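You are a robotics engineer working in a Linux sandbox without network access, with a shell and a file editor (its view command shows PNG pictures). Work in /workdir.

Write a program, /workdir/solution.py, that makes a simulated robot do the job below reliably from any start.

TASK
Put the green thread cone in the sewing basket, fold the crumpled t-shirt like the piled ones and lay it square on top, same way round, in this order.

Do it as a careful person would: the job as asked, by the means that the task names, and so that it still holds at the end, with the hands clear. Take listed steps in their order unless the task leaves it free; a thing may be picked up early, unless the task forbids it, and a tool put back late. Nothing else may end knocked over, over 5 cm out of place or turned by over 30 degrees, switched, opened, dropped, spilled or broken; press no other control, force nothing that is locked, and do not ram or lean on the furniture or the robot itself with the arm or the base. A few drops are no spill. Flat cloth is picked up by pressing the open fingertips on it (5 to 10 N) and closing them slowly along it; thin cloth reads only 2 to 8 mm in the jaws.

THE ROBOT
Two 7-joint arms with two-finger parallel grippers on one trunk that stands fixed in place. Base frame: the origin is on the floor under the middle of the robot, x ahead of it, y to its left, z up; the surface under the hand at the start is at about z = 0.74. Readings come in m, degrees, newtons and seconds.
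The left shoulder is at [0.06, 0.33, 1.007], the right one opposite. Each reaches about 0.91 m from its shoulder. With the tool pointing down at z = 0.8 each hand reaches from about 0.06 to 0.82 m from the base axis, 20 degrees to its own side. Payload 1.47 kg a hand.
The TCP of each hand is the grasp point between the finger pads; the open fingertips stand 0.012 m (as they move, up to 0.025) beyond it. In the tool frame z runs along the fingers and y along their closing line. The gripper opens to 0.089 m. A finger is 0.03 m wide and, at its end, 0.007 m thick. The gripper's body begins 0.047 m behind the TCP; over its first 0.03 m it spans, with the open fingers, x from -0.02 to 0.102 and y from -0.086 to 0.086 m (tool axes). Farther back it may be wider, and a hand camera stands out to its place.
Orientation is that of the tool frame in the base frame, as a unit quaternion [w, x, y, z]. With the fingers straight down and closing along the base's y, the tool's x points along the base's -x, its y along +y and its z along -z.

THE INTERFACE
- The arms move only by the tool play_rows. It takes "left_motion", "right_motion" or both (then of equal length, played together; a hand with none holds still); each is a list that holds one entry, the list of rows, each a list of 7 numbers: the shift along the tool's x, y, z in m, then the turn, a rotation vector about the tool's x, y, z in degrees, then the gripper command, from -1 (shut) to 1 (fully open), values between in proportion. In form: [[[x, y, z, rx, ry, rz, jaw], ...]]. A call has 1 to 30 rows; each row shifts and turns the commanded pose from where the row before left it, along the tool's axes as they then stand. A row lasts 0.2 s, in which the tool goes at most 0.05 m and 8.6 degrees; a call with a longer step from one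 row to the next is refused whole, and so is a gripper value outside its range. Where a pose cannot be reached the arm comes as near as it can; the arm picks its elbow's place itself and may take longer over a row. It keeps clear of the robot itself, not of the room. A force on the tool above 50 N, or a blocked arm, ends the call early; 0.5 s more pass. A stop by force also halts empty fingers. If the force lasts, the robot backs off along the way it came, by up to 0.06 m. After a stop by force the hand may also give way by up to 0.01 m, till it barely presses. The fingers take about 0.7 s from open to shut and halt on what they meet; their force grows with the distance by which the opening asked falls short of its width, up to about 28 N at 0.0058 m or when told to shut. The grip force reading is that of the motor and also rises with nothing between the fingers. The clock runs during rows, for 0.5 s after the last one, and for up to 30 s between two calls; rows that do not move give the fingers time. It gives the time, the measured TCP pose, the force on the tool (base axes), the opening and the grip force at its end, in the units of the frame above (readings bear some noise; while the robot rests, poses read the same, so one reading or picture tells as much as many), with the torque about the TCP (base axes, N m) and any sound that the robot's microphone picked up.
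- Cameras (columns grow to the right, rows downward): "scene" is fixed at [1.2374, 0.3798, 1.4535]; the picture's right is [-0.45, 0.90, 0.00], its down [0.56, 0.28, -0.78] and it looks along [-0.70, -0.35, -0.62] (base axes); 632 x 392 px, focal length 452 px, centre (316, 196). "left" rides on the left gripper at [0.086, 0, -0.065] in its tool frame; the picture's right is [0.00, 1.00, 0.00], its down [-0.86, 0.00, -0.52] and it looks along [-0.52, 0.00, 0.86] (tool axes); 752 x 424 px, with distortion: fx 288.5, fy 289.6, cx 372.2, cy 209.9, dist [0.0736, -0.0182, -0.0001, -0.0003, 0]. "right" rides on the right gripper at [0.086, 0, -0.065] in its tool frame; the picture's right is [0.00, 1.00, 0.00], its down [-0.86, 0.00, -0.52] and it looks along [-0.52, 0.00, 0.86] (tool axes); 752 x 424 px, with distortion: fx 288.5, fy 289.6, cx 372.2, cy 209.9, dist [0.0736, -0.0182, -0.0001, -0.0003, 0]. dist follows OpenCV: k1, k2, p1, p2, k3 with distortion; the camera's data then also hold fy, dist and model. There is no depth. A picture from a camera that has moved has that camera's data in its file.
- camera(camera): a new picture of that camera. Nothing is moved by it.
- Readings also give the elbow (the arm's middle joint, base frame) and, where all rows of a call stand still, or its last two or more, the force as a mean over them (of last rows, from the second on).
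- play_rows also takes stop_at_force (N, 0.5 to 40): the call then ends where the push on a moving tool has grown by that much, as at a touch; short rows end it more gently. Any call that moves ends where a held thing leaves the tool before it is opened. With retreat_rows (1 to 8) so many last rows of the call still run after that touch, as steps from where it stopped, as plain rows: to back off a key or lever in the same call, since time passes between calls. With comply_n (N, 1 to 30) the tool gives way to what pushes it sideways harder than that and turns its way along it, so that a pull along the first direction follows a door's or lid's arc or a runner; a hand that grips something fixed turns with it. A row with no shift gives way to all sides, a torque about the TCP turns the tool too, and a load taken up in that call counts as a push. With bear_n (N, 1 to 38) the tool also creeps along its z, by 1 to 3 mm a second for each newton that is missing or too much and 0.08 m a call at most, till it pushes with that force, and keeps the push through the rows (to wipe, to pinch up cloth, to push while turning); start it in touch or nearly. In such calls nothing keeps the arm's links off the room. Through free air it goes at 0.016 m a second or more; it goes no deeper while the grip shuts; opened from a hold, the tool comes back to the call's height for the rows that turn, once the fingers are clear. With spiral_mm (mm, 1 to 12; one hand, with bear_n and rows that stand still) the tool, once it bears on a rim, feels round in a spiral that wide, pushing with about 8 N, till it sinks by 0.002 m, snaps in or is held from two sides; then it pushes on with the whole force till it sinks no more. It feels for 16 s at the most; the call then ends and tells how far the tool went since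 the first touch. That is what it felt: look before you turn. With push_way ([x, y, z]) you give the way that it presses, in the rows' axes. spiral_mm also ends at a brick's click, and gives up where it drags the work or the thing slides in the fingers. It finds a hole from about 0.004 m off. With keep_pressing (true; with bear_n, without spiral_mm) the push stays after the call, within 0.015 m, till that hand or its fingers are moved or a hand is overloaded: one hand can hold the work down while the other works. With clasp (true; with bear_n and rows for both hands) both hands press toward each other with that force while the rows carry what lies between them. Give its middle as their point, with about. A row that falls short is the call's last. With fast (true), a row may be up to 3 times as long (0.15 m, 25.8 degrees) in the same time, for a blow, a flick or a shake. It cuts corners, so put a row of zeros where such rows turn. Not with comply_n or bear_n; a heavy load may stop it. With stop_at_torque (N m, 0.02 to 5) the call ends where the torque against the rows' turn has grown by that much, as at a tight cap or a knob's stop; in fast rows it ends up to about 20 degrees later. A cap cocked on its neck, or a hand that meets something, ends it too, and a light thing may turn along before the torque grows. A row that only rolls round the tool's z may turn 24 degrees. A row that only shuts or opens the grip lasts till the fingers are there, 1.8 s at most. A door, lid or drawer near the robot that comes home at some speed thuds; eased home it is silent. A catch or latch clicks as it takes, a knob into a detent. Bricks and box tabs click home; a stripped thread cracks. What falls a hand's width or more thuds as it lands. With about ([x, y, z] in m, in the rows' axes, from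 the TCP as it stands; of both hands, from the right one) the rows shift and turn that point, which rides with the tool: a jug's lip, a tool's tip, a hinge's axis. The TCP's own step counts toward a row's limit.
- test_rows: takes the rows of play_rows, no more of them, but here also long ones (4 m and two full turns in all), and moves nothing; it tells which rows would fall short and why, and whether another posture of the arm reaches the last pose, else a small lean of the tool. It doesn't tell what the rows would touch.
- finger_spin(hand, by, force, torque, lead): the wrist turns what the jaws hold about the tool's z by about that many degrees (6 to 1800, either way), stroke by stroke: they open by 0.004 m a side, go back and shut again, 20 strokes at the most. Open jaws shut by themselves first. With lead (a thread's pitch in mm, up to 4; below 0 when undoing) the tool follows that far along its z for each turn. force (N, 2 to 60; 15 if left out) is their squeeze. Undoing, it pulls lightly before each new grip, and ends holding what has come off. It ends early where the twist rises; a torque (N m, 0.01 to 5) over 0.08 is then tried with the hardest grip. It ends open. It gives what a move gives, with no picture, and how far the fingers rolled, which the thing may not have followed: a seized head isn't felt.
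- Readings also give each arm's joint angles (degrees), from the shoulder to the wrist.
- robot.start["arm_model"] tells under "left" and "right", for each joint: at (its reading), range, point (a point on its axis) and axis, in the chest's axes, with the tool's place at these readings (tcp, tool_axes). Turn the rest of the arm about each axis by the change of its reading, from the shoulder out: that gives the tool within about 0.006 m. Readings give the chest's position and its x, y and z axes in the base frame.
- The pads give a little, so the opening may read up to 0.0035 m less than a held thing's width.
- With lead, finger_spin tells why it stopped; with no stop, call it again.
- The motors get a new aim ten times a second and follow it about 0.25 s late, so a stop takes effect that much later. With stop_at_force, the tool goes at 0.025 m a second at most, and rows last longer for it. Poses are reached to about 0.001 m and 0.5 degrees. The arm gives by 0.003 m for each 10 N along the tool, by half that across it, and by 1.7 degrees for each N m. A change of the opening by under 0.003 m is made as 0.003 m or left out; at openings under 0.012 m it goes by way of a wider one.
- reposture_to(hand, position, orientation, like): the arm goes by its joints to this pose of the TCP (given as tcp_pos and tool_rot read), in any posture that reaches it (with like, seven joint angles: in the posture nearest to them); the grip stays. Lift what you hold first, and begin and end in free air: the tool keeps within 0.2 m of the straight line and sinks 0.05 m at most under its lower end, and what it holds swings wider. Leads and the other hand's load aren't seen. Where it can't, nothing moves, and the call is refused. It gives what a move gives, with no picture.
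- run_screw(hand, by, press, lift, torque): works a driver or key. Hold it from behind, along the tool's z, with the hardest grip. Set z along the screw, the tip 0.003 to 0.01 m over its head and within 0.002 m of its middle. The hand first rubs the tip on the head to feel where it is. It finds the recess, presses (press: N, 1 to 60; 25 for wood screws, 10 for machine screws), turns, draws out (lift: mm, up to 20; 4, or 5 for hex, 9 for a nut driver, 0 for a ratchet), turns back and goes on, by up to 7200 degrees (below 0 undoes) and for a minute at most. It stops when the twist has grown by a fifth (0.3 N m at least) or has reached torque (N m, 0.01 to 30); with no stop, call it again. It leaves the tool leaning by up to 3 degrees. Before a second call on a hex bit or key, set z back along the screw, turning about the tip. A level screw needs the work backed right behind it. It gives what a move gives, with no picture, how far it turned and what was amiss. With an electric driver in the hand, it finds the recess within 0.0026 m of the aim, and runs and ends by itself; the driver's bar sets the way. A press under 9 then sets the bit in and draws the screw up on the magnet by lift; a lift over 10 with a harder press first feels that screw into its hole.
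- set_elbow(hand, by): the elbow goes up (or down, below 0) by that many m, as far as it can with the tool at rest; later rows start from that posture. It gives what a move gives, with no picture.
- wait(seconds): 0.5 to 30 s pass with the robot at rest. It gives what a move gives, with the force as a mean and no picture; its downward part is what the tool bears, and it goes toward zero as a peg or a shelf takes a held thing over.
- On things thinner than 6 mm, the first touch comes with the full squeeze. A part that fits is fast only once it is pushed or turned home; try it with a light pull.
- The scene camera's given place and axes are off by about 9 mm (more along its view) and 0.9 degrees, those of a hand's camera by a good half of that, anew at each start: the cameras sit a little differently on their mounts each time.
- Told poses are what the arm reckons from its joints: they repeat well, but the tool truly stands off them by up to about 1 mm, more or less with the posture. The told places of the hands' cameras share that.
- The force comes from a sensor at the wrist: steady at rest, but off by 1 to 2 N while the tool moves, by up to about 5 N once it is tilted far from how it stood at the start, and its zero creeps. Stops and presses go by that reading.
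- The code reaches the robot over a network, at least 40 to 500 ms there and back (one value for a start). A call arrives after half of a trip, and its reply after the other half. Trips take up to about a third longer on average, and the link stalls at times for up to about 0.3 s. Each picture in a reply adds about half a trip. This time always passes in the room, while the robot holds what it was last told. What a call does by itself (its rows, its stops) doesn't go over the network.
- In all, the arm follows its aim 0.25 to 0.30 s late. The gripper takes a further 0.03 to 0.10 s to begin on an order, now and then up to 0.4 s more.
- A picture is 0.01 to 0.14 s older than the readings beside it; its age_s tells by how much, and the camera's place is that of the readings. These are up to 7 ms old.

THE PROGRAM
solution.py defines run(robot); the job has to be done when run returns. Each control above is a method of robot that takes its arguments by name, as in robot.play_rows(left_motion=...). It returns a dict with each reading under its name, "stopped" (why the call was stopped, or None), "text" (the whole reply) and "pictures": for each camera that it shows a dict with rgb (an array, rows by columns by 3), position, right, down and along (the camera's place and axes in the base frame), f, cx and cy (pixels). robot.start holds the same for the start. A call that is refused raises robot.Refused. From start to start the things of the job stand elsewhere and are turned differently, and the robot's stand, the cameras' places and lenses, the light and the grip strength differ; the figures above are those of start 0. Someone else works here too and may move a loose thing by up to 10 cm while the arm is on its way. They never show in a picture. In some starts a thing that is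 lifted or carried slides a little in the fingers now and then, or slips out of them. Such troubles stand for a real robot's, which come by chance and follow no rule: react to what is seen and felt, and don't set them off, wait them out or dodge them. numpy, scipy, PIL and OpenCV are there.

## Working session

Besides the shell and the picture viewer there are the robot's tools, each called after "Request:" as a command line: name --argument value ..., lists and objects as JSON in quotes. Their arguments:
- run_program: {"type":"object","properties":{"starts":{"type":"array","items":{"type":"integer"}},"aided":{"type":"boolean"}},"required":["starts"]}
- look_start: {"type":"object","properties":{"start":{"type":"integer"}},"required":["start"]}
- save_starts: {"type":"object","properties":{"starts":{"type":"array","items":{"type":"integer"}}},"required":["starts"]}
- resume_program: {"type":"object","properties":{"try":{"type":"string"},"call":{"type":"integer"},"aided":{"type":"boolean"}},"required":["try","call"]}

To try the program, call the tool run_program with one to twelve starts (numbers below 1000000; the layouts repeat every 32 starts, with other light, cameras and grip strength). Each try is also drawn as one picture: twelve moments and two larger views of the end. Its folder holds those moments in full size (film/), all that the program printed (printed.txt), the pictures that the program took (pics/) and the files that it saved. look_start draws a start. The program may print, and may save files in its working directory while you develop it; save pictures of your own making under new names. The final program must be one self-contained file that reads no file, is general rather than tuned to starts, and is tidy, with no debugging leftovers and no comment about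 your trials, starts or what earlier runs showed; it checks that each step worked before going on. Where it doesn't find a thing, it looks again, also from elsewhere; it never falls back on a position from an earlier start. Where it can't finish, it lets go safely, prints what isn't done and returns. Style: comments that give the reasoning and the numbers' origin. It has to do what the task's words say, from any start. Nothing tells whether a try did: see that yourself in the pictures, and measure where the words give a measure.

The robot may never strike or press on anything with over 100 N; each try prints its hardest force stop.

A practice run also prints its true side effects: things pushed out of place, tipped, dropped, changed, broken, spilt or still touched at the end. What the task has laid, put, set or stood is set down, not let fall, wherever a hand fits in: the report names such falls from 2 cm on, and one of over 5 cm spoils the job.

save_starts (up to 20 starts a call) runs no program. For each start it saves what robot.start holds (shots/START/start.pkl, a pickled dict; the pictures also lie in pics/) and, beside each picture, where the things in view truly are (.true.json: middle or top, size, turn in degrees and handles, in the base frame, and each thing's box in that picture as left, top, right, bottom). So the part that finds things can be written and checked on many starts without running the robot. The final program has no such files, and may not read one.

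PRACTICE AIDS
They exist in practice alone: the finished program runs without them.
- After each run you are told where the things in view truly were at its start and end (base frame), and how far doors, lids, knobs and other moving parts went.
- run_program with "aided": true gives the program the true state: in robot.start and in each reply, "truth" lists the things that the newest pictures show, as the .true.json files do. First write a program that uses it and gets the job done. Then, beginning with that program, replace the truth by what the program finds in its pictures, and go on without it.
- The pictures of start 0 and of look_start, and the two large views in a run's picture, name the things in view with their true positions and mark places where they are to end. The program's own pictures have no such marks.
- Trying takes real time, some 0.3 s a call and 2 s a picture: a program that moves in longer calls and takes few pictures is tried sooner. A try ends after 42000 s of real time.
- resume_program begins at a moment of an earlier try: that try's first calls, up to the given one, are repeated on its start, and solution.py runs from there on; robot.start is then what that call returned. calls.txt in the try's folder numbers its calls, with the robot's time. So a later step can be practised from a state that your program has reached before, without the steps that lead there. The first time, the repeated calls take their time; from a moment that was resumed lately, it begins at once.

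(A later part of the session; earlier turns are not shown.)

```bash
cd /workdir; mkdir -p dev; cat > dev/mont.py <<'E'
import pickle, numpy as np, cv2, json
for g in range(4):
    ims=[]
    for s in range(g*8,g*8+8):
        d=pickle.load(open(f'shots/{s}/start.pkl','rb'))
        im=d['pictures']['scene']['rgb'][:,:,::-1].copy()
        im=cv2.resize(im,(632,392))
        cv2.putText(im,str(s),(5,25),0,0.9,(0,0,255),2)
        ims.append(im)
    m=np.vstack([np.hstack(ims[i*2:i*2+2]) for i in range(4)])
    cv2.imwrite(f'dev/m{g}.png',m)
for s in range(32):
    d=pickle.load(open(f'shots/{s}/start.pkl','rb'))
    t=json.load(open(f'shots/{s}/pics/000_scene.true.json'))
    print(s, d['pictures']['scene']['rgb'].shape, d['pictures']['scene']['position'], d['pictures']['scene']['f'], d['left_tcp_pos'], d['right_tcp_pos'])
    for th in t['things']:
        print('    ',{k:v for k,v in th.items() if k not in('box','corners','own_corners')})
E
python3 dev/mont.py
```

```text
0 (392, 632, 3) [1.2374 0.3798 1.4535] 451.7 [0.4229, 0.1881, 1.0064] [0.3342, -0.6216, 1.015]
     {'name': 'green thread cone', 'centre': [0.522, -0.333, 0.783], 'size': [0.048, 0.048, 0.086], 'yaw': -23.0, 'tilt': 0, 'foot_top_z': [0.74, 0.826]}
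     {'name': 'tee basket', 'top': [0.62, 0.317, 0.744], 'size': [0.132, 0.172], 'yaw': -110.0}
     {'name': 'yellow t-shirt', 'centre': [0.658, -0.097, 0.764], 'top_z': 0.808, 'lies_open': 0.24, 'neck': [0.719, -0.103, 0.75]}
     {'name': 'sewing basket', 'centre': [0.62, 0.317, 0.765], 'size': [0.14, 0.18, 0.05], 'yaw': -110.0, 'tilt': 0, 'foot_top_z': [0.74, 0.79]}
1 (392, 632, 3) [0.8121 0.4896 1.654 ] 381.5 [0.4008, 0.2316, 1.0875] [0.45, -0.1087, 1.009]
     {'name': 'green thread cone', 'centre': [0.283, -0.217, 0.783], 'size': [0.048, 0.048, 0.086], 'yaw': 83.0, 'tilt': 0, 'foot_top_z': [0.74, 0.826]}
     {'name': 'tee basket', 'top': [0.506, 0.405, 0.744], 'size': [0.132, 0.172], 'yaw': -62.0}
     {'name': 'yellow t-shirt', 'centre': [0.514, 0.039, 0.764], 'top_z': 0.808, 'lies_open': 0.23, 'neck': [0.571, 0.061, 0.75]}
     {'name': 'sewing basket', 'centre': [0.506, 0.405, 0.765], 'size': [0.14, 0.18, 0.05], 'yaw': -62.0, 'tilt': 0, 'foot_top_z': [0.74, 0.79]}
     {'name': 'folded yellow t-shirt', 'centre': [0.466, -0.429, 0.771], 'size': [0.189, 0.229, 0.021], 'yaw': -68.0, 'tilt': 0, 'foot_top_z': [0.761, 0.782]}
     {'name': 'folded yellow t-shirt', 'centre': [0.479, -0.431, 0.75], 'size': [0.189, 0.229, 0.021], 'yaw': -70.0, 'tilt': 0, 'foot_top_z': [0.738, 0.762]}
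2 (392, 632, 3) [1.041  0.6938 1.5126] 367.2 [0.4634, 0.3403, 1.0649] [0.4618, -0.0319, 0.9977]
     {'name': 'green thread cone', 'centre': [0.435, 0.011, 0.783], 'size': [0.048, 0.048, 0.086], 'yaw': -67.0, 'tilt': 0, 'foot_top_z': [0.74, 0.826]}
     {'name': 'tee basket', 'top': [0.699, 0.488, 0.744], 'size': [0.132, 0.172], 'yaw': -102.0}
     {'name': 'yellow t-shirt', 'centre': [0.592, 0.036, 0.764], 'top_z': 0.808, 'lies_open': 0.23, 'neck': [0.647, 0.011, 0.75]}
     {'name': 'folded yellow t-shirt', 'centre': [0.597, -0.295, 0.771], 'size': [0.189, 0.229, 0.021], 'yaw': -107.0, 'tilt': 0, 'foot_top_z': [0.761, 0.782]}
     {'name': 'folded yellow t-shirt', 'centre': [0.604, -0.305, 0.75], 'size': [0.189, 0.229, 0.021], 'yaw': -110.0, 'tilt': 0, 'foot_top_z': [0.738, 0.762]}
     {'name': 'sewing basket', 'centre': [0.699, 0.488, 0.765], 'size': [0.14, 0.18, 0.05], 'yaw': -102.0, 'tilt': 0, 'foot_top_z': [0.74, 0.79]}
3 (392, 632, 3) [ 1.1813 -0.3863  1.8006] 538.5 [0.429, 0.1727, 1.0275] [0.421, -0.1921, 1.0863]
     {'name': 'green thread cone', 'centre': [0.373, -0.266, 0.783], 'size': [0.048, 0.048, 0.086], 'yaw': 61.0, 'tilt': 0, 'foot_top_z': [0.74, 0.826]}
     {'name': 'tee basket', 'top': [0.499, 0.402, 0.744], 'size': [0.132, 0.172], 'yaw': -120.0}
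     {'name': 'yellow t-shirt', 'centre': [0.598, -0.012, 0.764], 'top_z': 0.808, 'lies_open': 0.23, 'neck': [0.658, -0.003, 0.75]}
     {'name': 'sewing basket', 'centre': [0.499, 0.402, 0.765], 'size': [0.14, 0.18, 0.05], 'yaw': -120.0, 'tilt': 0, 'foot_top_z': [0.74, 0.79]}
4 (392, 632, 3) [1.0891 0.0793 1.3355] 538.5 [0.4471, 0.1191, 1.02] [0.4561, -0.2998, 1.0411]
     {'name': 'green thread cone', 'centre': [0.389, -0.327, 0.783], 'size': [0.048, 0.048, 0.086], 'yaw': -50.0, 'tilt': 0, 'foot_top_z': [0.74, 0.826]}
     {'name': 'tee basket', 'top': [0.375, 0.287, 0.744], 'size': [0.132, 0.172], 'yaw': -85.0}
     {'name': 'yellow t-shirt', 'centre': [0.53, -0.111, 0.764], 'top_z': 0.808, 'lies_open': 0.23, 'neck': [0.59, -0.122, 0.75]}
     {'name': 'sewing basket', 'centre': [0.375, 0.287, 0.765], 'size': [0.14, 0.18, 0.05], 'yaw': -85.0, 'tilt': 0, 'foot_top_z': [0.74, 0.79]}
     {'name': 'folded yellow t-shirt', 'centre': [0.565, -0.485, 0.771], 'size': [0.189, 0.229, 0.021], 'yaw': -92.0, 'tilt': 0, 'foot_top_z': [0.761, 0.782]}
     {'name': 'folded yellow t-shirt', 'centre': [0.575, -0.496, 0.75], 'size': [0.189, 0.229, 0.021], 'yaw': -95.0, 'tilt': 0, 'foot_top_z': [0.738, 0.762]}
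5 (392, 632, 3) [ 1.0839 -0.0836  1.416 ] 538.5 [0.4415, 0.1383, 1.0484] [0.3643, -0.1446, 1.0953]
     {'name': 'green thread cone', 'centre': [0.412, -0.253, 0.783], 'size': [0.048, 0.048, 0.086], 'yaw': 180.0, 'tilt': 0, 'foot_top_z': [0.74, 0.826]}
     {'name': 'tee basket', 'top': [0.455, 0.342, 0.744], 'size': [0.132, 0.172], 'yaw': -65.0}
     {'name': 'yellow t-shirt', 'centre': [0.528, -0.05, 0.764], 'top_z': 0.808, 'lies_open': 0.23, 'neck': [0.589, -0.056, 0.75]}
     {'name': 'sewing basket', 'centre': [0.455, 0.342, 0.765], 'size': [0.14, 0.18, 0.05], 'yaw': -65.0, 'tilt': 0, 'foot_top_z': [0.74, 0.79]}
6 (392, 632, 3) [ 1.1141 -0.002   1.4355] 537.6 [0.3639, 0.1447, 1.1001] [0.3988, -0.2342, 1.0987]
     {'name': 'green thread cone', 'centre': [0.341, -0.372, 0.783], 'size': [0.048, 0.048, 0.086], 'yaw': 22.0, 'tilt': 0, 'foot_top_z': [0.74, 0.826]}
     {'name': 'tee basket', 'top': [0.422, 0.341, 0.744], 'size': [0.132, 0.172], 'yaw': -129.0}
     {'name': 'yellow t-shirt', 'centre': [0.479, -0.119, 0.764], 'top_z': 0.808, 'lies_open': 0.23, 'neck': [0.536, -0.099, 0.75]}
     {'name': 'sewing basket', 'centre': [0.422, 0.341, 0.765], 'size': [0.14, 0.18, 0.05], 'yaw': -129.0, 'tilt': 0, 'foot_top_z': [0.74, 0.79]}
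     {'name': 'folded yellow t-shirt', 'centre': [0.573, -0.43, 0.771], 'size': [0.189, 0.229, 0.021], 'yaw': -87.0, 'tilt': 0, 'foot_top_z': [0.761, 0.782]}
     {'name': 'folded yellow t-shirt', 'centre': [0.586, -0.436, 0.75], 'size': [0.189, 0.229, 0.021], 'yaw': -90.0, 'tilt': 0, 'foot_top_z': [0.738, 0.762]}
7 (392, 632, 3) [ 0.8084 -0.4938  1.9475] 538.5 [0.4097, 0.2157, 1.0776] [0.4413, -0.1395, 1.0118]
     {'name': 'green thread cone', 'centre': [0.243, -0.265, 0.783], 'size': [0.048, 0.048, 0.086], 'yaw': 101.0, 'tilt': 0, 'foot_top_z': [0.74, 0.826]}
     {'name': 'tee basket', 'top': [0.41, 0.446, 0.744], 'size': [0.132, 0.172], 'yaw': -81.0}
     {'name': 'yellow t-shirt', 'centre': [0.511, 0.043, 0.764], 'top_z': 0.808, 'lies_open': 0.23, 'neck': [0.571, 0.046, 0.75]}
     {'name': 'folded yellow t-shirt', 'centre': [0.462, -0.333, 0.771], 'size': [0.189, 0.229, 0.021], 'yaw': -77.0, 'tilt': 0, 'foot_top_z': [0.761, 0.782]}
     {'name': 'folded yellow t-shirt', 'centre': [0.476, -0.331, 0.75], 'size': [0.189, 0.229, 0.021], 'yaw': -79.0, 'tilt': 0, 'foot_top_z': [0.738, 0.762]}
     {'name': 'sewing basket', 'centre': [0.41, 0.446, 0.765], 'size': [0.14, 0.18, 0.05], 'yaw': -81.0, 'tilt': 0, 'foot_top_z': [0.74, 0.79]}
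8 (392, 632, 3) [0.8904 0.681  1.5363] 374.4 [0.3759, 0.2706, 1.0668] [0.4628, -0.0226, 1.0332]
     {'name': 'green thread cone', 'centre': [0.384, -0.019, 0.783], 'size': [0.048, 0.048, 0.086], 'yaw': 119.0, 'tilt': 0, 'foot_top_z': [0.74, 0.826]}
     {'name': 'tee basket', 'top': [0.527, 0.509, 0.744], 'size': [0.132, 0.172], 'yaw': -74.0}
     {'name': 'yellow t-shirt', 'centre': [0.551, 0.07, 0.764], 'top_z': 0.808, 'lies_open': 0.24, 'neck': [0.608, 0.051, 0.75]}
     {'name': 'folded yellow t-shirt', 'centre': [0.554, -0.288, 0.771], 'size': [0.189, 0.229, 0.021], 'yaw': -68.0, 'tilt': 0, 'foot_top_z': [0.761, 0.782]}
     {'name': 'folded yellow t-shirt', 'centre': [0.566, -0.291, 0.75], 'size': [0.189, 0.229, 0.021], 'yaw': -70.0, 'tilt': 0, 'foot_top_z': [0.738, 0.762]}
     {'name': 'sewing basket', 'centre': [0.527, 0.509, 0.765], 'size': [0.14, 0.18, 0.05], 'yaw': -74.0, 'tilt': 0, 'foot_top_z': [0.74, 0.79]}
9 (392, 632, 3) [ 0.9561 -0.731   1.5547] 538.5 [0.4031, 0.2278, 1.0805] [0.4289, -0.1739, 1.0368]
     {'name': 'green thread cone', 'centre': [0.279, -0.181, 0.783], 'size': [0.048, 0.048, 0.086], 'yaw': 167.0, 'tilt': 0, 'foot_top_z': [0.74, 0.826]}
     {'name': 'tee basket', 'top': [0.461, 0.391, 0.744], 'size': [0.132, 0.172], 'yaw': -84.0}
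     {'name': 'yellow t-shirt', 'centre': [0.484, -0.048, 0.764], 'top_z': 0.808, 'lies_open': 0.24, 'neck': [0.541, -0.027, 0.75]}
     {'name': 'sewing basket', 'centre': [0.461, 0.391, 0.765], 'size': [0.14, 0.18, 0.05], 'yaw': -84.0, 'tilt': 0, 'foot_top_z': [0.74, 0.79]}
     {'name': 'folded yellow t-shirt', 'centre': [0.372, -0.43, 0.771], 'size': [0.189, 0.229, 0.021], 'yaw': -55.0, 'tilt': 0, 'foot_top_z': [0.761, 0.782]}
     {'name': 'folded yellow t-shirt', 'centre': [0.384, -0.434, 0.75], 'size': [0.189, 0.229, 0.021], 'yaw': -58.0, 'tilt': 0, 'foot_top_z': [0.738, 0.762]}
10 (392, 632, 3) [ 0.8529 -0.4838  1.4822] 517.1 [0.4786, 0.3463, 1.0396] [0.3846, -0.0731, 1.0642]
     {'name': 'green thread cone', 'centre': [0.294, -0.198, 0.783], 'size': [0.048, 0.048, 0.086], 'yaw': -109.0, 'tilt': 0, 'foot_top_z': [0.74, 0.826]}
     {'name': 'tee basket', 'top': [0.586, 0.44, 0.744], 'size': [0.132, 0.172], 'yaw': -106.0}
     {'name': 'yellow t-shirt', 'centre': [0.504, -0.034, 0.764], 'top_z': 0.808, 'lies_open': 0.23, 'neck': [0.565, -0.034, 0.75]}
     {'name': 'sewing basket', 'centre': [0.586, 0.44, 0.765], 'size': [0.14, 0.18, 0.05], 'yaw': -106.0, 'tilt': 0, 'foot_top_z': [0.74, 0.79]}
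11 (392, 632, 3) [ 0.8403 -0.2536  1.5159] 538.5 [0.4926, 0.4005, 1.0634] [0.4623, 0.0146, 1.067]
     {'name': 'green thread cone', 'centre': [0.265, -0.045, 0.783], 'size': [0.048, 0.048, 0.086], 'yaw': 114.0, 'tilt': 0, 'foot_top_z': [0.74, 0.826]}
     {'name': 'tee basket', 'top': [0.469, 0.485, 0.744], 'size': [0.132, 0.172], 'yaw': -56.0}
     {'name': 'yellow t-shirt', 'centre': [0.449, 0.109, 0.764], 'top_z': 0.808, 'lies_open': 0.23, 'neck': [0.506, 0.131, 0.75]}
     {'name': 'sewing basket', 'centre': [0.469, 0.485, 0.765], 'size': [0.14, 0.18, 0.05], 'yaw': -56.0, 'tilt': 0, 'foot_top_z': [0.74, 0.79]}
     {'name': 'folded yellow t-shirt', 'centre': [0.45, -0.304, 0.771], 'size': [0.189, 0.229, 0.021], 'yaw': -112.0, 'tilt': 0, 'foot_top_z': [0.761, 0.782]}
12 (392, 632, 3) [1.1103 0.1015 1.4172] 531.5 [0.4458, 0.1242, 1.0285] [0.5391, -0.3433, 1.0097]
     {'name': 'green thread cone', 'centre': [0.399, -0.273, 0.783], 'size': [0.048, 0.048, 0.086], 'yaw': -119.0, 'tilt': 0, 'foot_top_z': [0.74, 0.826]}
     {'name': 'tee basket', 'top': [0.47, 0.283, 0.744], 'size': [0.132, 0.172], 'yaw': -64.0}
     {'name': 'yellow t-shirt', 'centre': [0.459, -0.04, 0.764], 'top_z': 0.808, 'lies_open': 0.23, 'neck': [0.519, -0.03, 0.75]}
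     {'name': 'sewing basket', 'centre': [0.47, 0.283, 0.765], 'size': [0.14, 0.18, 0.05], 'yaw': -64.0, 'tilt': 0, 'foot_top_z': [0.74, 0.79]}
     {'name': 'folded yellow t-shirt', 'centre': [0.402, -0.501, 0.771], 'size': [0.189, 0.229, 0.021], 'yaw': -79.0, 'tilt': 0, 'foot_top_z': [0.761, 0.782]}
     {'name': 'folded yellow t-shirt', 'centre': [0.415, -0.5, 0.75], 'size': [0.189, 0.229, 0.021], 'yaw': -82.0, 'tilt': 0, 'foot_top_z': [0.738, 0.762]}
13 (392, 632, 3) [0.889  0.2355 1.6539] 421.7 [0.395, 0.2418, 1.1045] [0.4352, -0.1563, 0.9964]
     {'name': 'green thread cone', 'centre': [0.35, -0.145, 0.783], 'size': [0.048, 0.048, 0.086], 'yaw': 17.0, 'tilt': 0, 'foot_top_z': [0.74, 0.826]}
     {'name': 'tee basket', 'top': [0.534, 0.368, 0.744], 'size': [0.132, 0.172], 'yaw': -62.0}
     {'name': 'yellow t-shirt', 'centre': [0.449, -0.036, 0.764], 'top_z': 0.808, 'lies_open': 0.24, 'neck': [0.509, -0.039, 0.75]}
     {'name': 'folded yellow t-shirt', 'centre': [0.549, -0.405, 0.771], 'size': [0.189, 0.229, 0.021], 'yaw': -112.0, 'tilt': 0, 'foot_top_z': [0.761, 0.782]}
     {'name': 'folded yellow t-shirt', 'centre': [0.555, -0.411, 0.75], 'size': [0.189, 0.229, 0.021], 'yaw': -115.0, 'tilt': 0, 'foot_top_z': [0.738, 0.762]}
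     {'name': 'sewing basket', 'centre': [0.534, 0.368, 0.765], 'size': [0.14, 0.18, 0.05], 'yaw': -62.0, 'tilt': 0, 'foot_top_z': [0.74, 0.79]}
14 (392, 632, 3) [ 0.94   -0.5297  1.4955] 538.5 [0.4441, 0.1297, 0.9952] [0.4504, -0.2365, 1.0024]
     {'name': 'green thread cone', 'centre': [0.569, -0.287, 0.783], 'size': [0.048, 0.048, 0.086], 'yaw': 161.0, 'tilt': 0, 'foot_top_z': [0.74, 0.826]}
     {'name': 'tee basket', 'top': [0.672, 0.299, 0.744], 'size': [0.132, 0.172], 'yaw': -82.0}
     {'name': 'yellow t-shirt', 'centre': [0.601, -0.105, 0.764], 'top_z': 0.808, 'lies_open': 0.23, 'neck': [0.661, -0.102, 0.75]}
     {'name': 'sewing basket', 'centre': [0.672, 0.299, 0.765], 'size': [0.14, 0.18, 0.05], 'yaw': -82.0, 'tilt': 0, 'foot_top_z': [0.74, 0.79]}
15 (392, 632, 3) [0.9821 0.3138 1.406 ] 535.9 [0.4159, 0.2031, 1.0649] [0.3742, -0.1155, 1.0954]
     {'name': 'green thread cone', 'centre': [0.374, -0.228, 0.783], 'size': [0.048, 0.048, 0.086], 'yaw': -53.0, 'tilt': 0, 'foot_top_z': [0.74, 0.826]}
     {'name': 'tee basket', 'top': [0.356, 0.359, 0.744], 'size': [0.132, 0.172], 'yaw': -98.0}
     {'name': 'yellow t-shirt', 'centre': [0.506, -0.067, 0.764], 'top_z': 0.808, 'lies_open': 0.23, 'neck': [0.567, -0.066, 0.75]}
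     {'name': 'sewing basket', 'centre': [0.356, 0.359, 0.765], 'size': [0.14, 0.18, 0.05], 'yaw': -98.0, 'tilt': 0, 'foot_top_z': [0.74, 0.79]}
16 (392, 632, 3) [-0.1003 -0.3666  1.6075] 418.3 [0.4027, 0.2282, 1.038] [0.4273, -0.1779, 1.0137]
     {'name': 'green thread cone', 'centre': [0.245, -0.208, 0.783], 'size': [0.048, 0.048, 0.086], 'yaw': -107.0, 'tilt': 0, 'foot_top_z': [0.74, 0.826]}
     {'name': 'tee basket', 'top': [0.373, 0.369, 0.744], 'size': [0.132, 0.172], 'yaw': -104.0}
     {'name': 'yellow t-shirt', 'centre': [0.48, -0.08, 0.764], 'top_z': 0.808, 'lies_open': 0.23, 'neck': [0.538, -0.063, 0.75]}
     {'name': 'sewing basket', 'centre': [0.373, 0.369, 0.765], 'size': [0.14, 0.18, 0.05], 'yaw': -104.0, 'tilt': 0, 'foot_top_z': [0.74, 0.79]}
     {'name': 'folded yellow t-shirt', 'centre': [0.334, -0.401, 0.771], 'size': [0.189, 0.229, 0.021], 'yaw': -92.0, 'tilt': 0, 'foot_top_z': [0.761, 0.782]}
     {'name': 'folded yellow t-shirt', 'centre': [0.345, -0.412, 0.75], 'size': [0.189, 0.229, 0.021], 'yaw': -94.0, 'tilt': 0, 'foot_top_z': [0.738, 0.762]}
17 (392, 632, 3) [0.9327 0.2746 1.6309] 534.9 [0.4164, 0.2017, 1.0438] [0.4422, -0.138, 1.0631]
     {'name': 'green thread cone', 'centre': [0.328, -0.261, 0.783], 'size': [0.048, 0.048, 0.086], 'yaw': 31.0, 'tilt': 0, 'foot_top_z': [0.74, 0.826]}
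     {'name': 'tee basket', 'top': [0.437, 0.449, 0.744], 'size': [0.132, 0.172], 'yaw': -110.0}
     {'name': 'yellow t-shirt', 'centre': [0.501, 0.02, 0.764], 'top_z': 0.808, 'lies_open': 0.23, 'neck': [0.558, 0.042, 0.75]}
     {'name': 'sewing basket', 'centre': [0.437, 0.449, 0.765], 'size': [0.14, 0.18, 0.05], 'yaw': -110.0, 'tilt': 0, 'foot_top_z': [0.74, 0.79]}
     {'name': 'folded yellow t-shirt', 'centre': [0.552, -0.363, 0.771], 'size': [0.189, 0.229, 0.021], 'yaw': -96.0, 'tilt': 0, 'foot_top_z': [0.761, 0.782]}
     {'name': 'folded yellow t-shirt', 'centre': [0.561, -0.378, 0.75], 'size': [0.189, 0.229, 0.021], 'yaw': -99.0, 'tilt': 0, 'foot_top_z': [0.738, 0.762]}
18 (392, 632, 3) [ 1.0507 -0.0809  1.6773] 538.5 [0.446, 0.1243, 0.9993] [0.3812, -0.2626, 1.0904]
     {'name': 'green thread cone', 'centre': [0.506, -0.328, 0.783], 'size': [0.048, 0.048, 0.086], 'yaw': -75.0, 'tilt': 0, 'foot_top_z': [0.74, 0.826]}
     {'name': 'tee basket', 'top': [0.699, 0.244, 0.744], 'size': [0.132, 0.172], 'yaw': -71.0}
     {'name': 'yellow t-shirt', 'centre': [0.615, -0.148, 0.764], 'top_z': 0.808, 'lies_open': 0.23, 'neck': [0.675, -0.137, 0.75]}
     {'name': 'sewing basket', 'centre': [0.699, 0.244, 0.765], 'size': [0.14, 0.18, 0.05], 'yaw': -71.0, 'tilt': 0, 'foot_top_z': [0.74, 0.79]}
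19 (392, 632, 3) [ 0.8296 -0.5087  1.5674] 538.5 [0.5328, 0.0913, 1.0197] [0.5031, -0.4082, 1.0681]
     {'name': 'green thread cone', 'centre': [0.357, -0.369, 0.783], 'size': [0.048, 0.048, 0.086], 'yaw': -141.0, 'tilt': 0, 'foot_top_z': [0.74, 0.826]}
     {'name': 'tee basket', 'top': [0.522, 0.226, 0.744], 'size': [0.132, 0.172], 'yaw': -80.0}
     {'name': 'yellow t-shirt', 'centre': [0.552, -0.185, 0.764], 'top_z': 0.808, 'lies_open': 0.23, 'neck': [0.608, -0.208, 0.75]}
     {'name': 'sewing basket', 'centre': [0.522, 0.226, 0.765], 'size': [0.14, 0.18, 0.05], 'yaw': -80.0, 'tilt': 0, 'foot_top_z': [0.74, 0.79]}
     {'name': 'folded yellow t-shirt', 'centre': [0.548, -0.544, 0.771], 'size': [0.189, 0.229, 0.021], 'yaw': -93.0, 'tilt': 0, 'foot_top_z': [0.761, 0.782]}
20 (392, 632, 3) [0.7758 0.4314 1.6299] 367.2 [0.4339, 0.1612, 1.0258] [0.4031, -0.2274, 1.035]
     {'name': 'green thread cone', 'centre': [0.41, -0.26, 0.783], 'size': [0.048, 0.048, 0.086], 'yaw': 94.0, 'tilt': 0, 'foot_top_z': [0.74, 0.826]}
     {'name': 'tee basket', 'top': [0.58, 0.269, 0.744], 'size': [0.132, 0.172], 'yaw': -97.0}
     {'name': 'yellow t-shirt', 'centre': [0.586, -0.152, 0.764], 'top_z': 0.808, 'lies_open': 0.23, 'neck': [0.644, -0.135, 0.75]}
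     {'name': 'sewing basket', 'centre': [0.58, 0.269, 0.765], 'size': [0.14, 0.18, 0.05], 'yaw': -97.0, 'tilt': 0, 'foot_top_z': [0.74, 0.79]}
     {'name': 'folded yellow t-shirt', 'centre': [0.492, -0.503, 0.771], 'size': [0.189, 0.229, 0.021], 'yaw': -87.0, 'tilt': 0, 'foot_top_z': [0.761, 0.782]}
     {'name': 'folded yellow t-shirt', 'centre': [0.505, -0.508, 0.75], 'size': [0.189, 0.229, 0.021], 'yaw': -89.0, 'tilt': 0, 'foot_top_z': [0.738, 0.762]}
21 (392, 632, 3) [1.0229 0.3895 1.5385] 407.9 [0.4484, 0.1149, 1.0575] [0.4022, -0.2284, 1.0957]
     {'name': 'green thread cone', 'centre': [0.567, -0.358, 0.783], 'size': [0.048, 0.048, 0.086], 'yaw': 129.0, 'tilt': 0, 'foot_top_z': [0.74, 0.826]}
     {'name': 'tee basket', 'top': [0.592, 0.288, 0.744], 'size': [0.132, 0.172], 'yaw': -97.0}
     {'name': 'yellow t-shirt', 'centre': [0.7, -0.11, 0.764], 'top_z': 0.808, 'lies_open': 0.23, 'neck': [0.755, -0.085, 0.75]}
     {'name': 'sewing basket', 'centre': [0.592, 0.288, 0.765], 'size': [0.14, 0.18, 0.05], 'yaw': -97.0, 'tilt': 0, 'foot_top_z': [0.74, 0.79]}
22 (392, 632, 3) [ 1.1854 -0.0955  1.3609] 538.5 [0.4597, 0.053, 1.0097] [0.3856, -0.2551, 1.0764]
     {'name': 'green thread cone', 'centre': [0.371, -0.363, 0.783], 'size': [0.048, 0.048, 0.086], 'yaw': 166.0, 'tilt': 0, 'foot_top_z': [0.74, 0.826]}
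     {'name': 'tee basket', 'top': [0.534, 0.207, 0.744], 'size': [0.132, 0.172], 'yaw': -54.0}
     {'name': 'yellow t-shirt', 'centre': [0.589, -0.208, 0.764], 'top_z': 0.808, 'lies_open': 0.23, 'neck': [0.65, -0.209, 0.75]}
     {'name': 'sewing basket', 'centre': [0.534, 0.207, 0.765], 'size': [0.14, 0.18, 0.05], 'yaw': -54.0, 'tilt': 0, 'foot_top_z': [0.74, 0.79]}
23 (392, 632, 3) [ 0.9998 -0.4083  1.8619] 538.5 [0.4797, 0.3523, 1.0806] [0.4626, -0.0151, 1.0416]
     {'name': 'green thread cone', 'centre': [0.275, -0.103, 0.783], 'size': [0.048, 0.048, 0.086], 'yaw': -102.0, 'tilt': 0, 'foot_top_z': [0.74, 0.826]}
     {'name': 'tee basket', 'top': [0.504, 0.482, 0.744], 'size': [0.132, 0.172], 'yaw': -126.0}
     {'name': 'yellow t-shirt', 'centre': [0.49, 0.122, 0.764], 'top_z': 0.808, 'lies_open': 0.23, 'neck': [0.55, 0.126, 0.75]}
     {'name': 'sewing basket', 'centre': [0.504, 0.482, 0.765], 'size': [0.14, 0.18, 0.05], 'yaw': -126.0, 'tilt': 0, 'foot_top_z': [0.74, 0.79]}
     {'name': 'folded yellow t-shirt', 'centre': [0.539, -0.305, 0.771], 'size': [0.189, 0.229, 0.021], 'yaw': -91.0, 'tilt': 0, 'foot_top_z': [0.761, 0.782]}
     {'name': 'folded yellow t-shirt', 'centre': [0.549, -0.314, 0.75], 'size': [0.189, 0.229, 0.021], 'yaw': -93.0, 'tilt': 0, 'foot_top_z': [0.738, 0.762]}
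24 (392, 632, 3) [1.0392 0.2647 1.5971] 419.2 [0.3678, 0.1334, 1.0809] [0.4301, -0.268, 1.1039]
     {'name': 'green thread cone', 'centre': [0.507, -0.309, 0.783], 'size': [0.048, 0.048, 0.086], 'yaw': 139.0, 'tilt': 0, 'foot_top_z': [0.74, 0.826]}
     {'name': 'tee basket', 'top': [0.619, 0.267, 0.744], 'size': [0.132, 0.172], 'yaw': -117.0}
     {'name': 'yellow t-shirt', 'centre': [0.62, -0.118, 0.764], 'top_z': 0.808, 'lies_open': 0.23, 'neck': [0.676, -0.141, 0.75]}
     {'name': 'sewing basket', 'centre': [0.619, 0.267, 0.765], 'size': [0.14, 0.18, 0.05], 'yaw': -117.0, 'tilt': 0, 'foot_top_z': [0.74, 0.79]}
25 (392, 632, 3) [1.0496 0.007  1.3869] 538.5 [0.4547, 0.0861, 1.0265] [0.3608, -0.2902, 1.1041]
     {'name': 'green thread cone', 'centre': [0.286, -0.341, 0.783], 'size': [0.048, 0.048, 0.086], 'yaw': -99.0, 'tilt': 0, 'foot_top_z': [0.74, 0.826]}
     {'name': 'tee basket', 'top': [0.353, 0.293, 0.744], 'size': [0.132, 0.172], 'yaw': -114.0}
     {'name': 'yellow t-shirt', 'centre': [0.523, -0.129, 0.764], 'top_z': 0.808, 'lies_open': 0.24, 'neck': [0.58, -0.108, 0.75]}
     {'name': 'sewing basket', 'centre': [0.353, 0.293, 0.765], 'size': [0.14, 0.18, 0.05], 'yaw': -114.0, 'tilt': 0, 'foot_top_z': [0.74, 0.79]}
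     {'name': 'folded yellow t-shirt', 'centre': [0.479, -0.493, 0.771], 'size': [0.189, 0.229, 0.021], 'yaw': -98.0, 'tilt': 0, 'foot_top_z': [0.761, 0.782]}
     {'name': 'folded yellow t-shirt', 'centre': [0.488, -0.508, 0.75], 'size': [0.189, 0.229, 0.021], 'yaw': -101.0, 'tilt': 0, 'foot_top_z': [0.738, 0.762]}
26 (392, 632, 3) [-0.0724  0.7804  1.4355] 538.5 [0.5057, 0.4333, 1.0519] [0.4611, -0.0388, 0.9945]
     {'name': 'green thread cone', 'centre': [0.507, 0.058, 0.783], 'size': [0.048, 0.048, 0.086], 'yaw': -56.0, 'tilt': 0, 'foot_top_z': [0.74, 0.826]}
     {'name': 'tee basket', 'top': [0.624, 0.577, 0.744], 'size': [0.132, 0.172], 'yaw': -112.0}
     {'name': 'yellow t-shirt', 'centre': [0.664, 0.219, 0.764], 'top_z': 0.808, 'lies_open': 0.23, 'neck': [0.719, 0.243, 0.75]}
     {'name': 'folded yellow t-shirt', 'centre': [0.657, -0.168, 0.771], 'size': [0.189, 0.229, 0.021], 'yaw': -79.0, 'tilt': 0, 'foot_top_z': [0.761, 0.782]}
     {'name': 'folded yellow t-shirt', 'centre': [0.671, -0.167, 0.75], 'size': [0.189, 0.229, 0.021], 'yaw': -81.0, 'tilt': 0, 'foot_top_z': [0.738, 0.762]}
     {'name': 'sewing basket', 'centre': [0.624, 0.577, 0.765], 'size': [0.14, 0.18, 0.05], 'yaw': -112.0, 'tilt': 0, 'foot_top_z': [0.74, 0.79]}
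27 (392, 632, 3) [ 0.9005 -0.1457  1.6286] 515.7 [0.4327, 0.3914, 1.0019] [0.3871, -0.0595, 1.0607]
     {'name': 'green thread cone', 'centre': [0.314, -0.194, 0.783], 'size': [0.048, 0.048, 0.086], 'yaw': 140.0, 'tilt': 0, 'foot_top_z': [0.74, 0.826]}
     {'name': 'tee basket', 'top': [0.45, 0.546, 0.744], 'size': [0.132, 0.172], 'yaw': -90.0}
     {'name': 'yellow t-shirt', 'centre': [0.504, 0.079, 0.764], 'top_z': 0.808, 'lies_open': 0.23, 'neck': [0.564, 0.07, 0.75]}
     {'name': 'sewing basket', 'centre': [0.45, 0.546, 0.765], 'size': [0.14, 0.18, 0.05], 'yaw': -90.0, 'tilt': 0, 'foot_top_z': [0.74, 0.79]}
     {'name': 'folded yellow t-shirt', 'centre': [0.535, -0.22, 0.771], 'size': [0.189, 0.229, 0.021], 'yaw': -87.0, 'tilt': 0, 'foot_top_z': [0.761, 0.782]}
     {'name': 'folded yellow t-shirt', 'centre': [0.547, -0.226, 0.75], 'size': [0.189, 0.229, 0.021], 'yaw': -90.0, 'tilt': 0, 'foot_top_z': [0.738, 0.762]}
28 (392, 632, 3) [ 0.8277 -0.3127  1.6818] 538.5 [0.4342, 0.1582, 1.0634] [0.4086, -0.2169, 1.0587]
     {'name': 'green thread cone', 'centre': [0.335, -0.306, 0.783], 'size': [0.048, 0.048, 0.086], 'yaw': 168.0, 'tilt': 0, 'foot_top_z': [0.74, 0.826]}
     {'name': 'tee basket', 'top': [0.567, 0.34, 0.744], 'size': [0.132, 0.172], 'yaw': -79.0}
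     {'name': 'yellow t-shirt', 'centre': [0.487, -0.114, 0.764], 'top_z': 0.808, 'lies_open': 0.23, 'neck': [0.542, -0.09, 0.75]}
     {'name': 'sewing basket', 'centre': [0.567, 0.34, 0.765], 'size': [0.14, 0.18, 0.05], 'yaw': -79.0, 'tilt': 0, 'foot_top_z': [0.74, 0.79]}
     {'name': 'folded yellow t-shirt', 'centre': [0.525, -0.468, 0.771], 'size': [0.189, 0.229, 0.021], 'yaw': -60.0, 'tilt': 0, 'foot_top_z': [0.761, 0.782]}
     {'name': 'folded yellow t-shirt', 'centre': [0.537, -0.473, 0.75], 'size': [0.189, 0.229, 0.021], 'yaw': -63.0, 'tilt': 0, 'foot_top_z': [0.738, 0.762]}
29 (392, 632, 3) [0.8219 0.6866 1.6763] 329.6 [0.3712, 0.2766, 1.0846] [0.5338, -0.027, 1.052]
     {'name': 'green thread cone', 'centre': [0.434, -0.174, 0.783], 'size': [0.048, 0.048, 0.086], 'yaw': 63.0, 'tilt': 0, 'foot_top_z': [0.74, 0.826]}
     {'name': 'tee basket', 'top': [0.605, 0.514, 0.744], 'size': [0.132, 0.172], 'yaw': -58.0}
     {'name': 'yellow t-shirt', 'centre': [0.626, 0.174, 0.764], 'top_z': 0.808, 'lies_open': 0.23, 'neck': [0.685, 0.164, 0.75]}
     {'name': 'folded yellow t-shirt', 'centre': [0.644, -0.253, 0.771], 'size': [0.189, 0.229, 0.021], 'yaw': -101.0, 'tilt': 0, 'foot_top_z': [0.761, 0.782]}
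     {'name': 'folded yellow t-shirt', 'centre': [0.652, -0.266, 0.75], 'size': [0.189, 0.229, 0.021], 'yaw': -104.0, 'tilt': 0, 'foot_top_z': [0.738, 0.762]}
30 (392, 632, 3) [ 0.8069 -0.3068  1.5989] 538.5 [0.3953, 0.3588, 1.061] [0.3882, -0.0504, 1.058]
     {'name': 'green thread cone', 'centre': [0.436, -0.082, 0.783], 'size': [0.048, 0.048, 0.086], 'yaw': 26.0, 'tilt': 0, 'foot_top_z': [0.74, 0.826]}
     {'name': 'tee basket', 'top': [0.599, 0.537, 0.744], 'size': [0.132, 0.172], 'yaw': -89.0}
     {'name': 'yellow t-shirt', 'centre': [0.552, 0.098, 0.764], 'top_z': 0.808, 'lies_open': 0.23, 'neck': [0.612, 0.11, 0.75]}
     {'name': 'folded yellow t-shirt', 'centre': [0.548, -0.289, 0.771], 'size': [0.189, 0.229, 0.021], 'yaw': -67.0, 'tilt': 0, 'foot_top_z': [0.761, 0.782]}
     {'name': 'sewing basket', 'centre': [0.599, 0.537, 0.765], 'size': [0.14, 0.18, 0.05], 'yaw': -89.0, 'tilt': 0, 'foot_top_z': [0.74, 0.79]}
     {'name': 'folded yellow t-shirt', 'centre': [0.561, -0.292, 0.75], 'size': [0.189, 0.229, 0.021], 'yaw': -69.0, 'tilt': 0, 'foot_top_z': [0.738, 0.762]}
31 (392, 632, 3) [1.177  0.7062 1.8758] 516.7 [0.458, 0.4666, 1.1038] [0.4626, 0.017, 1.0428]
     {'name': 'green thread cone', 'centre': [0.426, -0.015, 0.783], 'size': [0.048, 0.048, 0.086], 'yaw': -172.0, 'tilt': 0, 'foot_top_z': [0.74, 0.826]}
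     {'name': 'tee basket', 'top': [0.6, 0.54, 0.744], 'size': [0.132, 0.172], 'yaw': -114.0}
     {'name': 'yellow t-shirt', 'centre': [0.591, 0.101, 0.764], 'top_z': 0.808, 'lies_open': 0.23, 'neck': [0.648, 0.078, 0.75]}
     {'name': 'sewing basket', 'centre': [0.6, 0.54, 0.765], 'size': [0.14, 0.18, 0.05], 'yaw': -114.0, 'tilt': 0, 'foot_top_z': [0.74, 0.79]}
     {'name': 'folded yellow t-shirt', 'centre': [0.64, -0.271, 0.771], 'size': [0.189, 0.229, 0.021], 'yaw': -85.0, 'tilt': 0, 'foot_top_z': [0.761, 0.782]}
```

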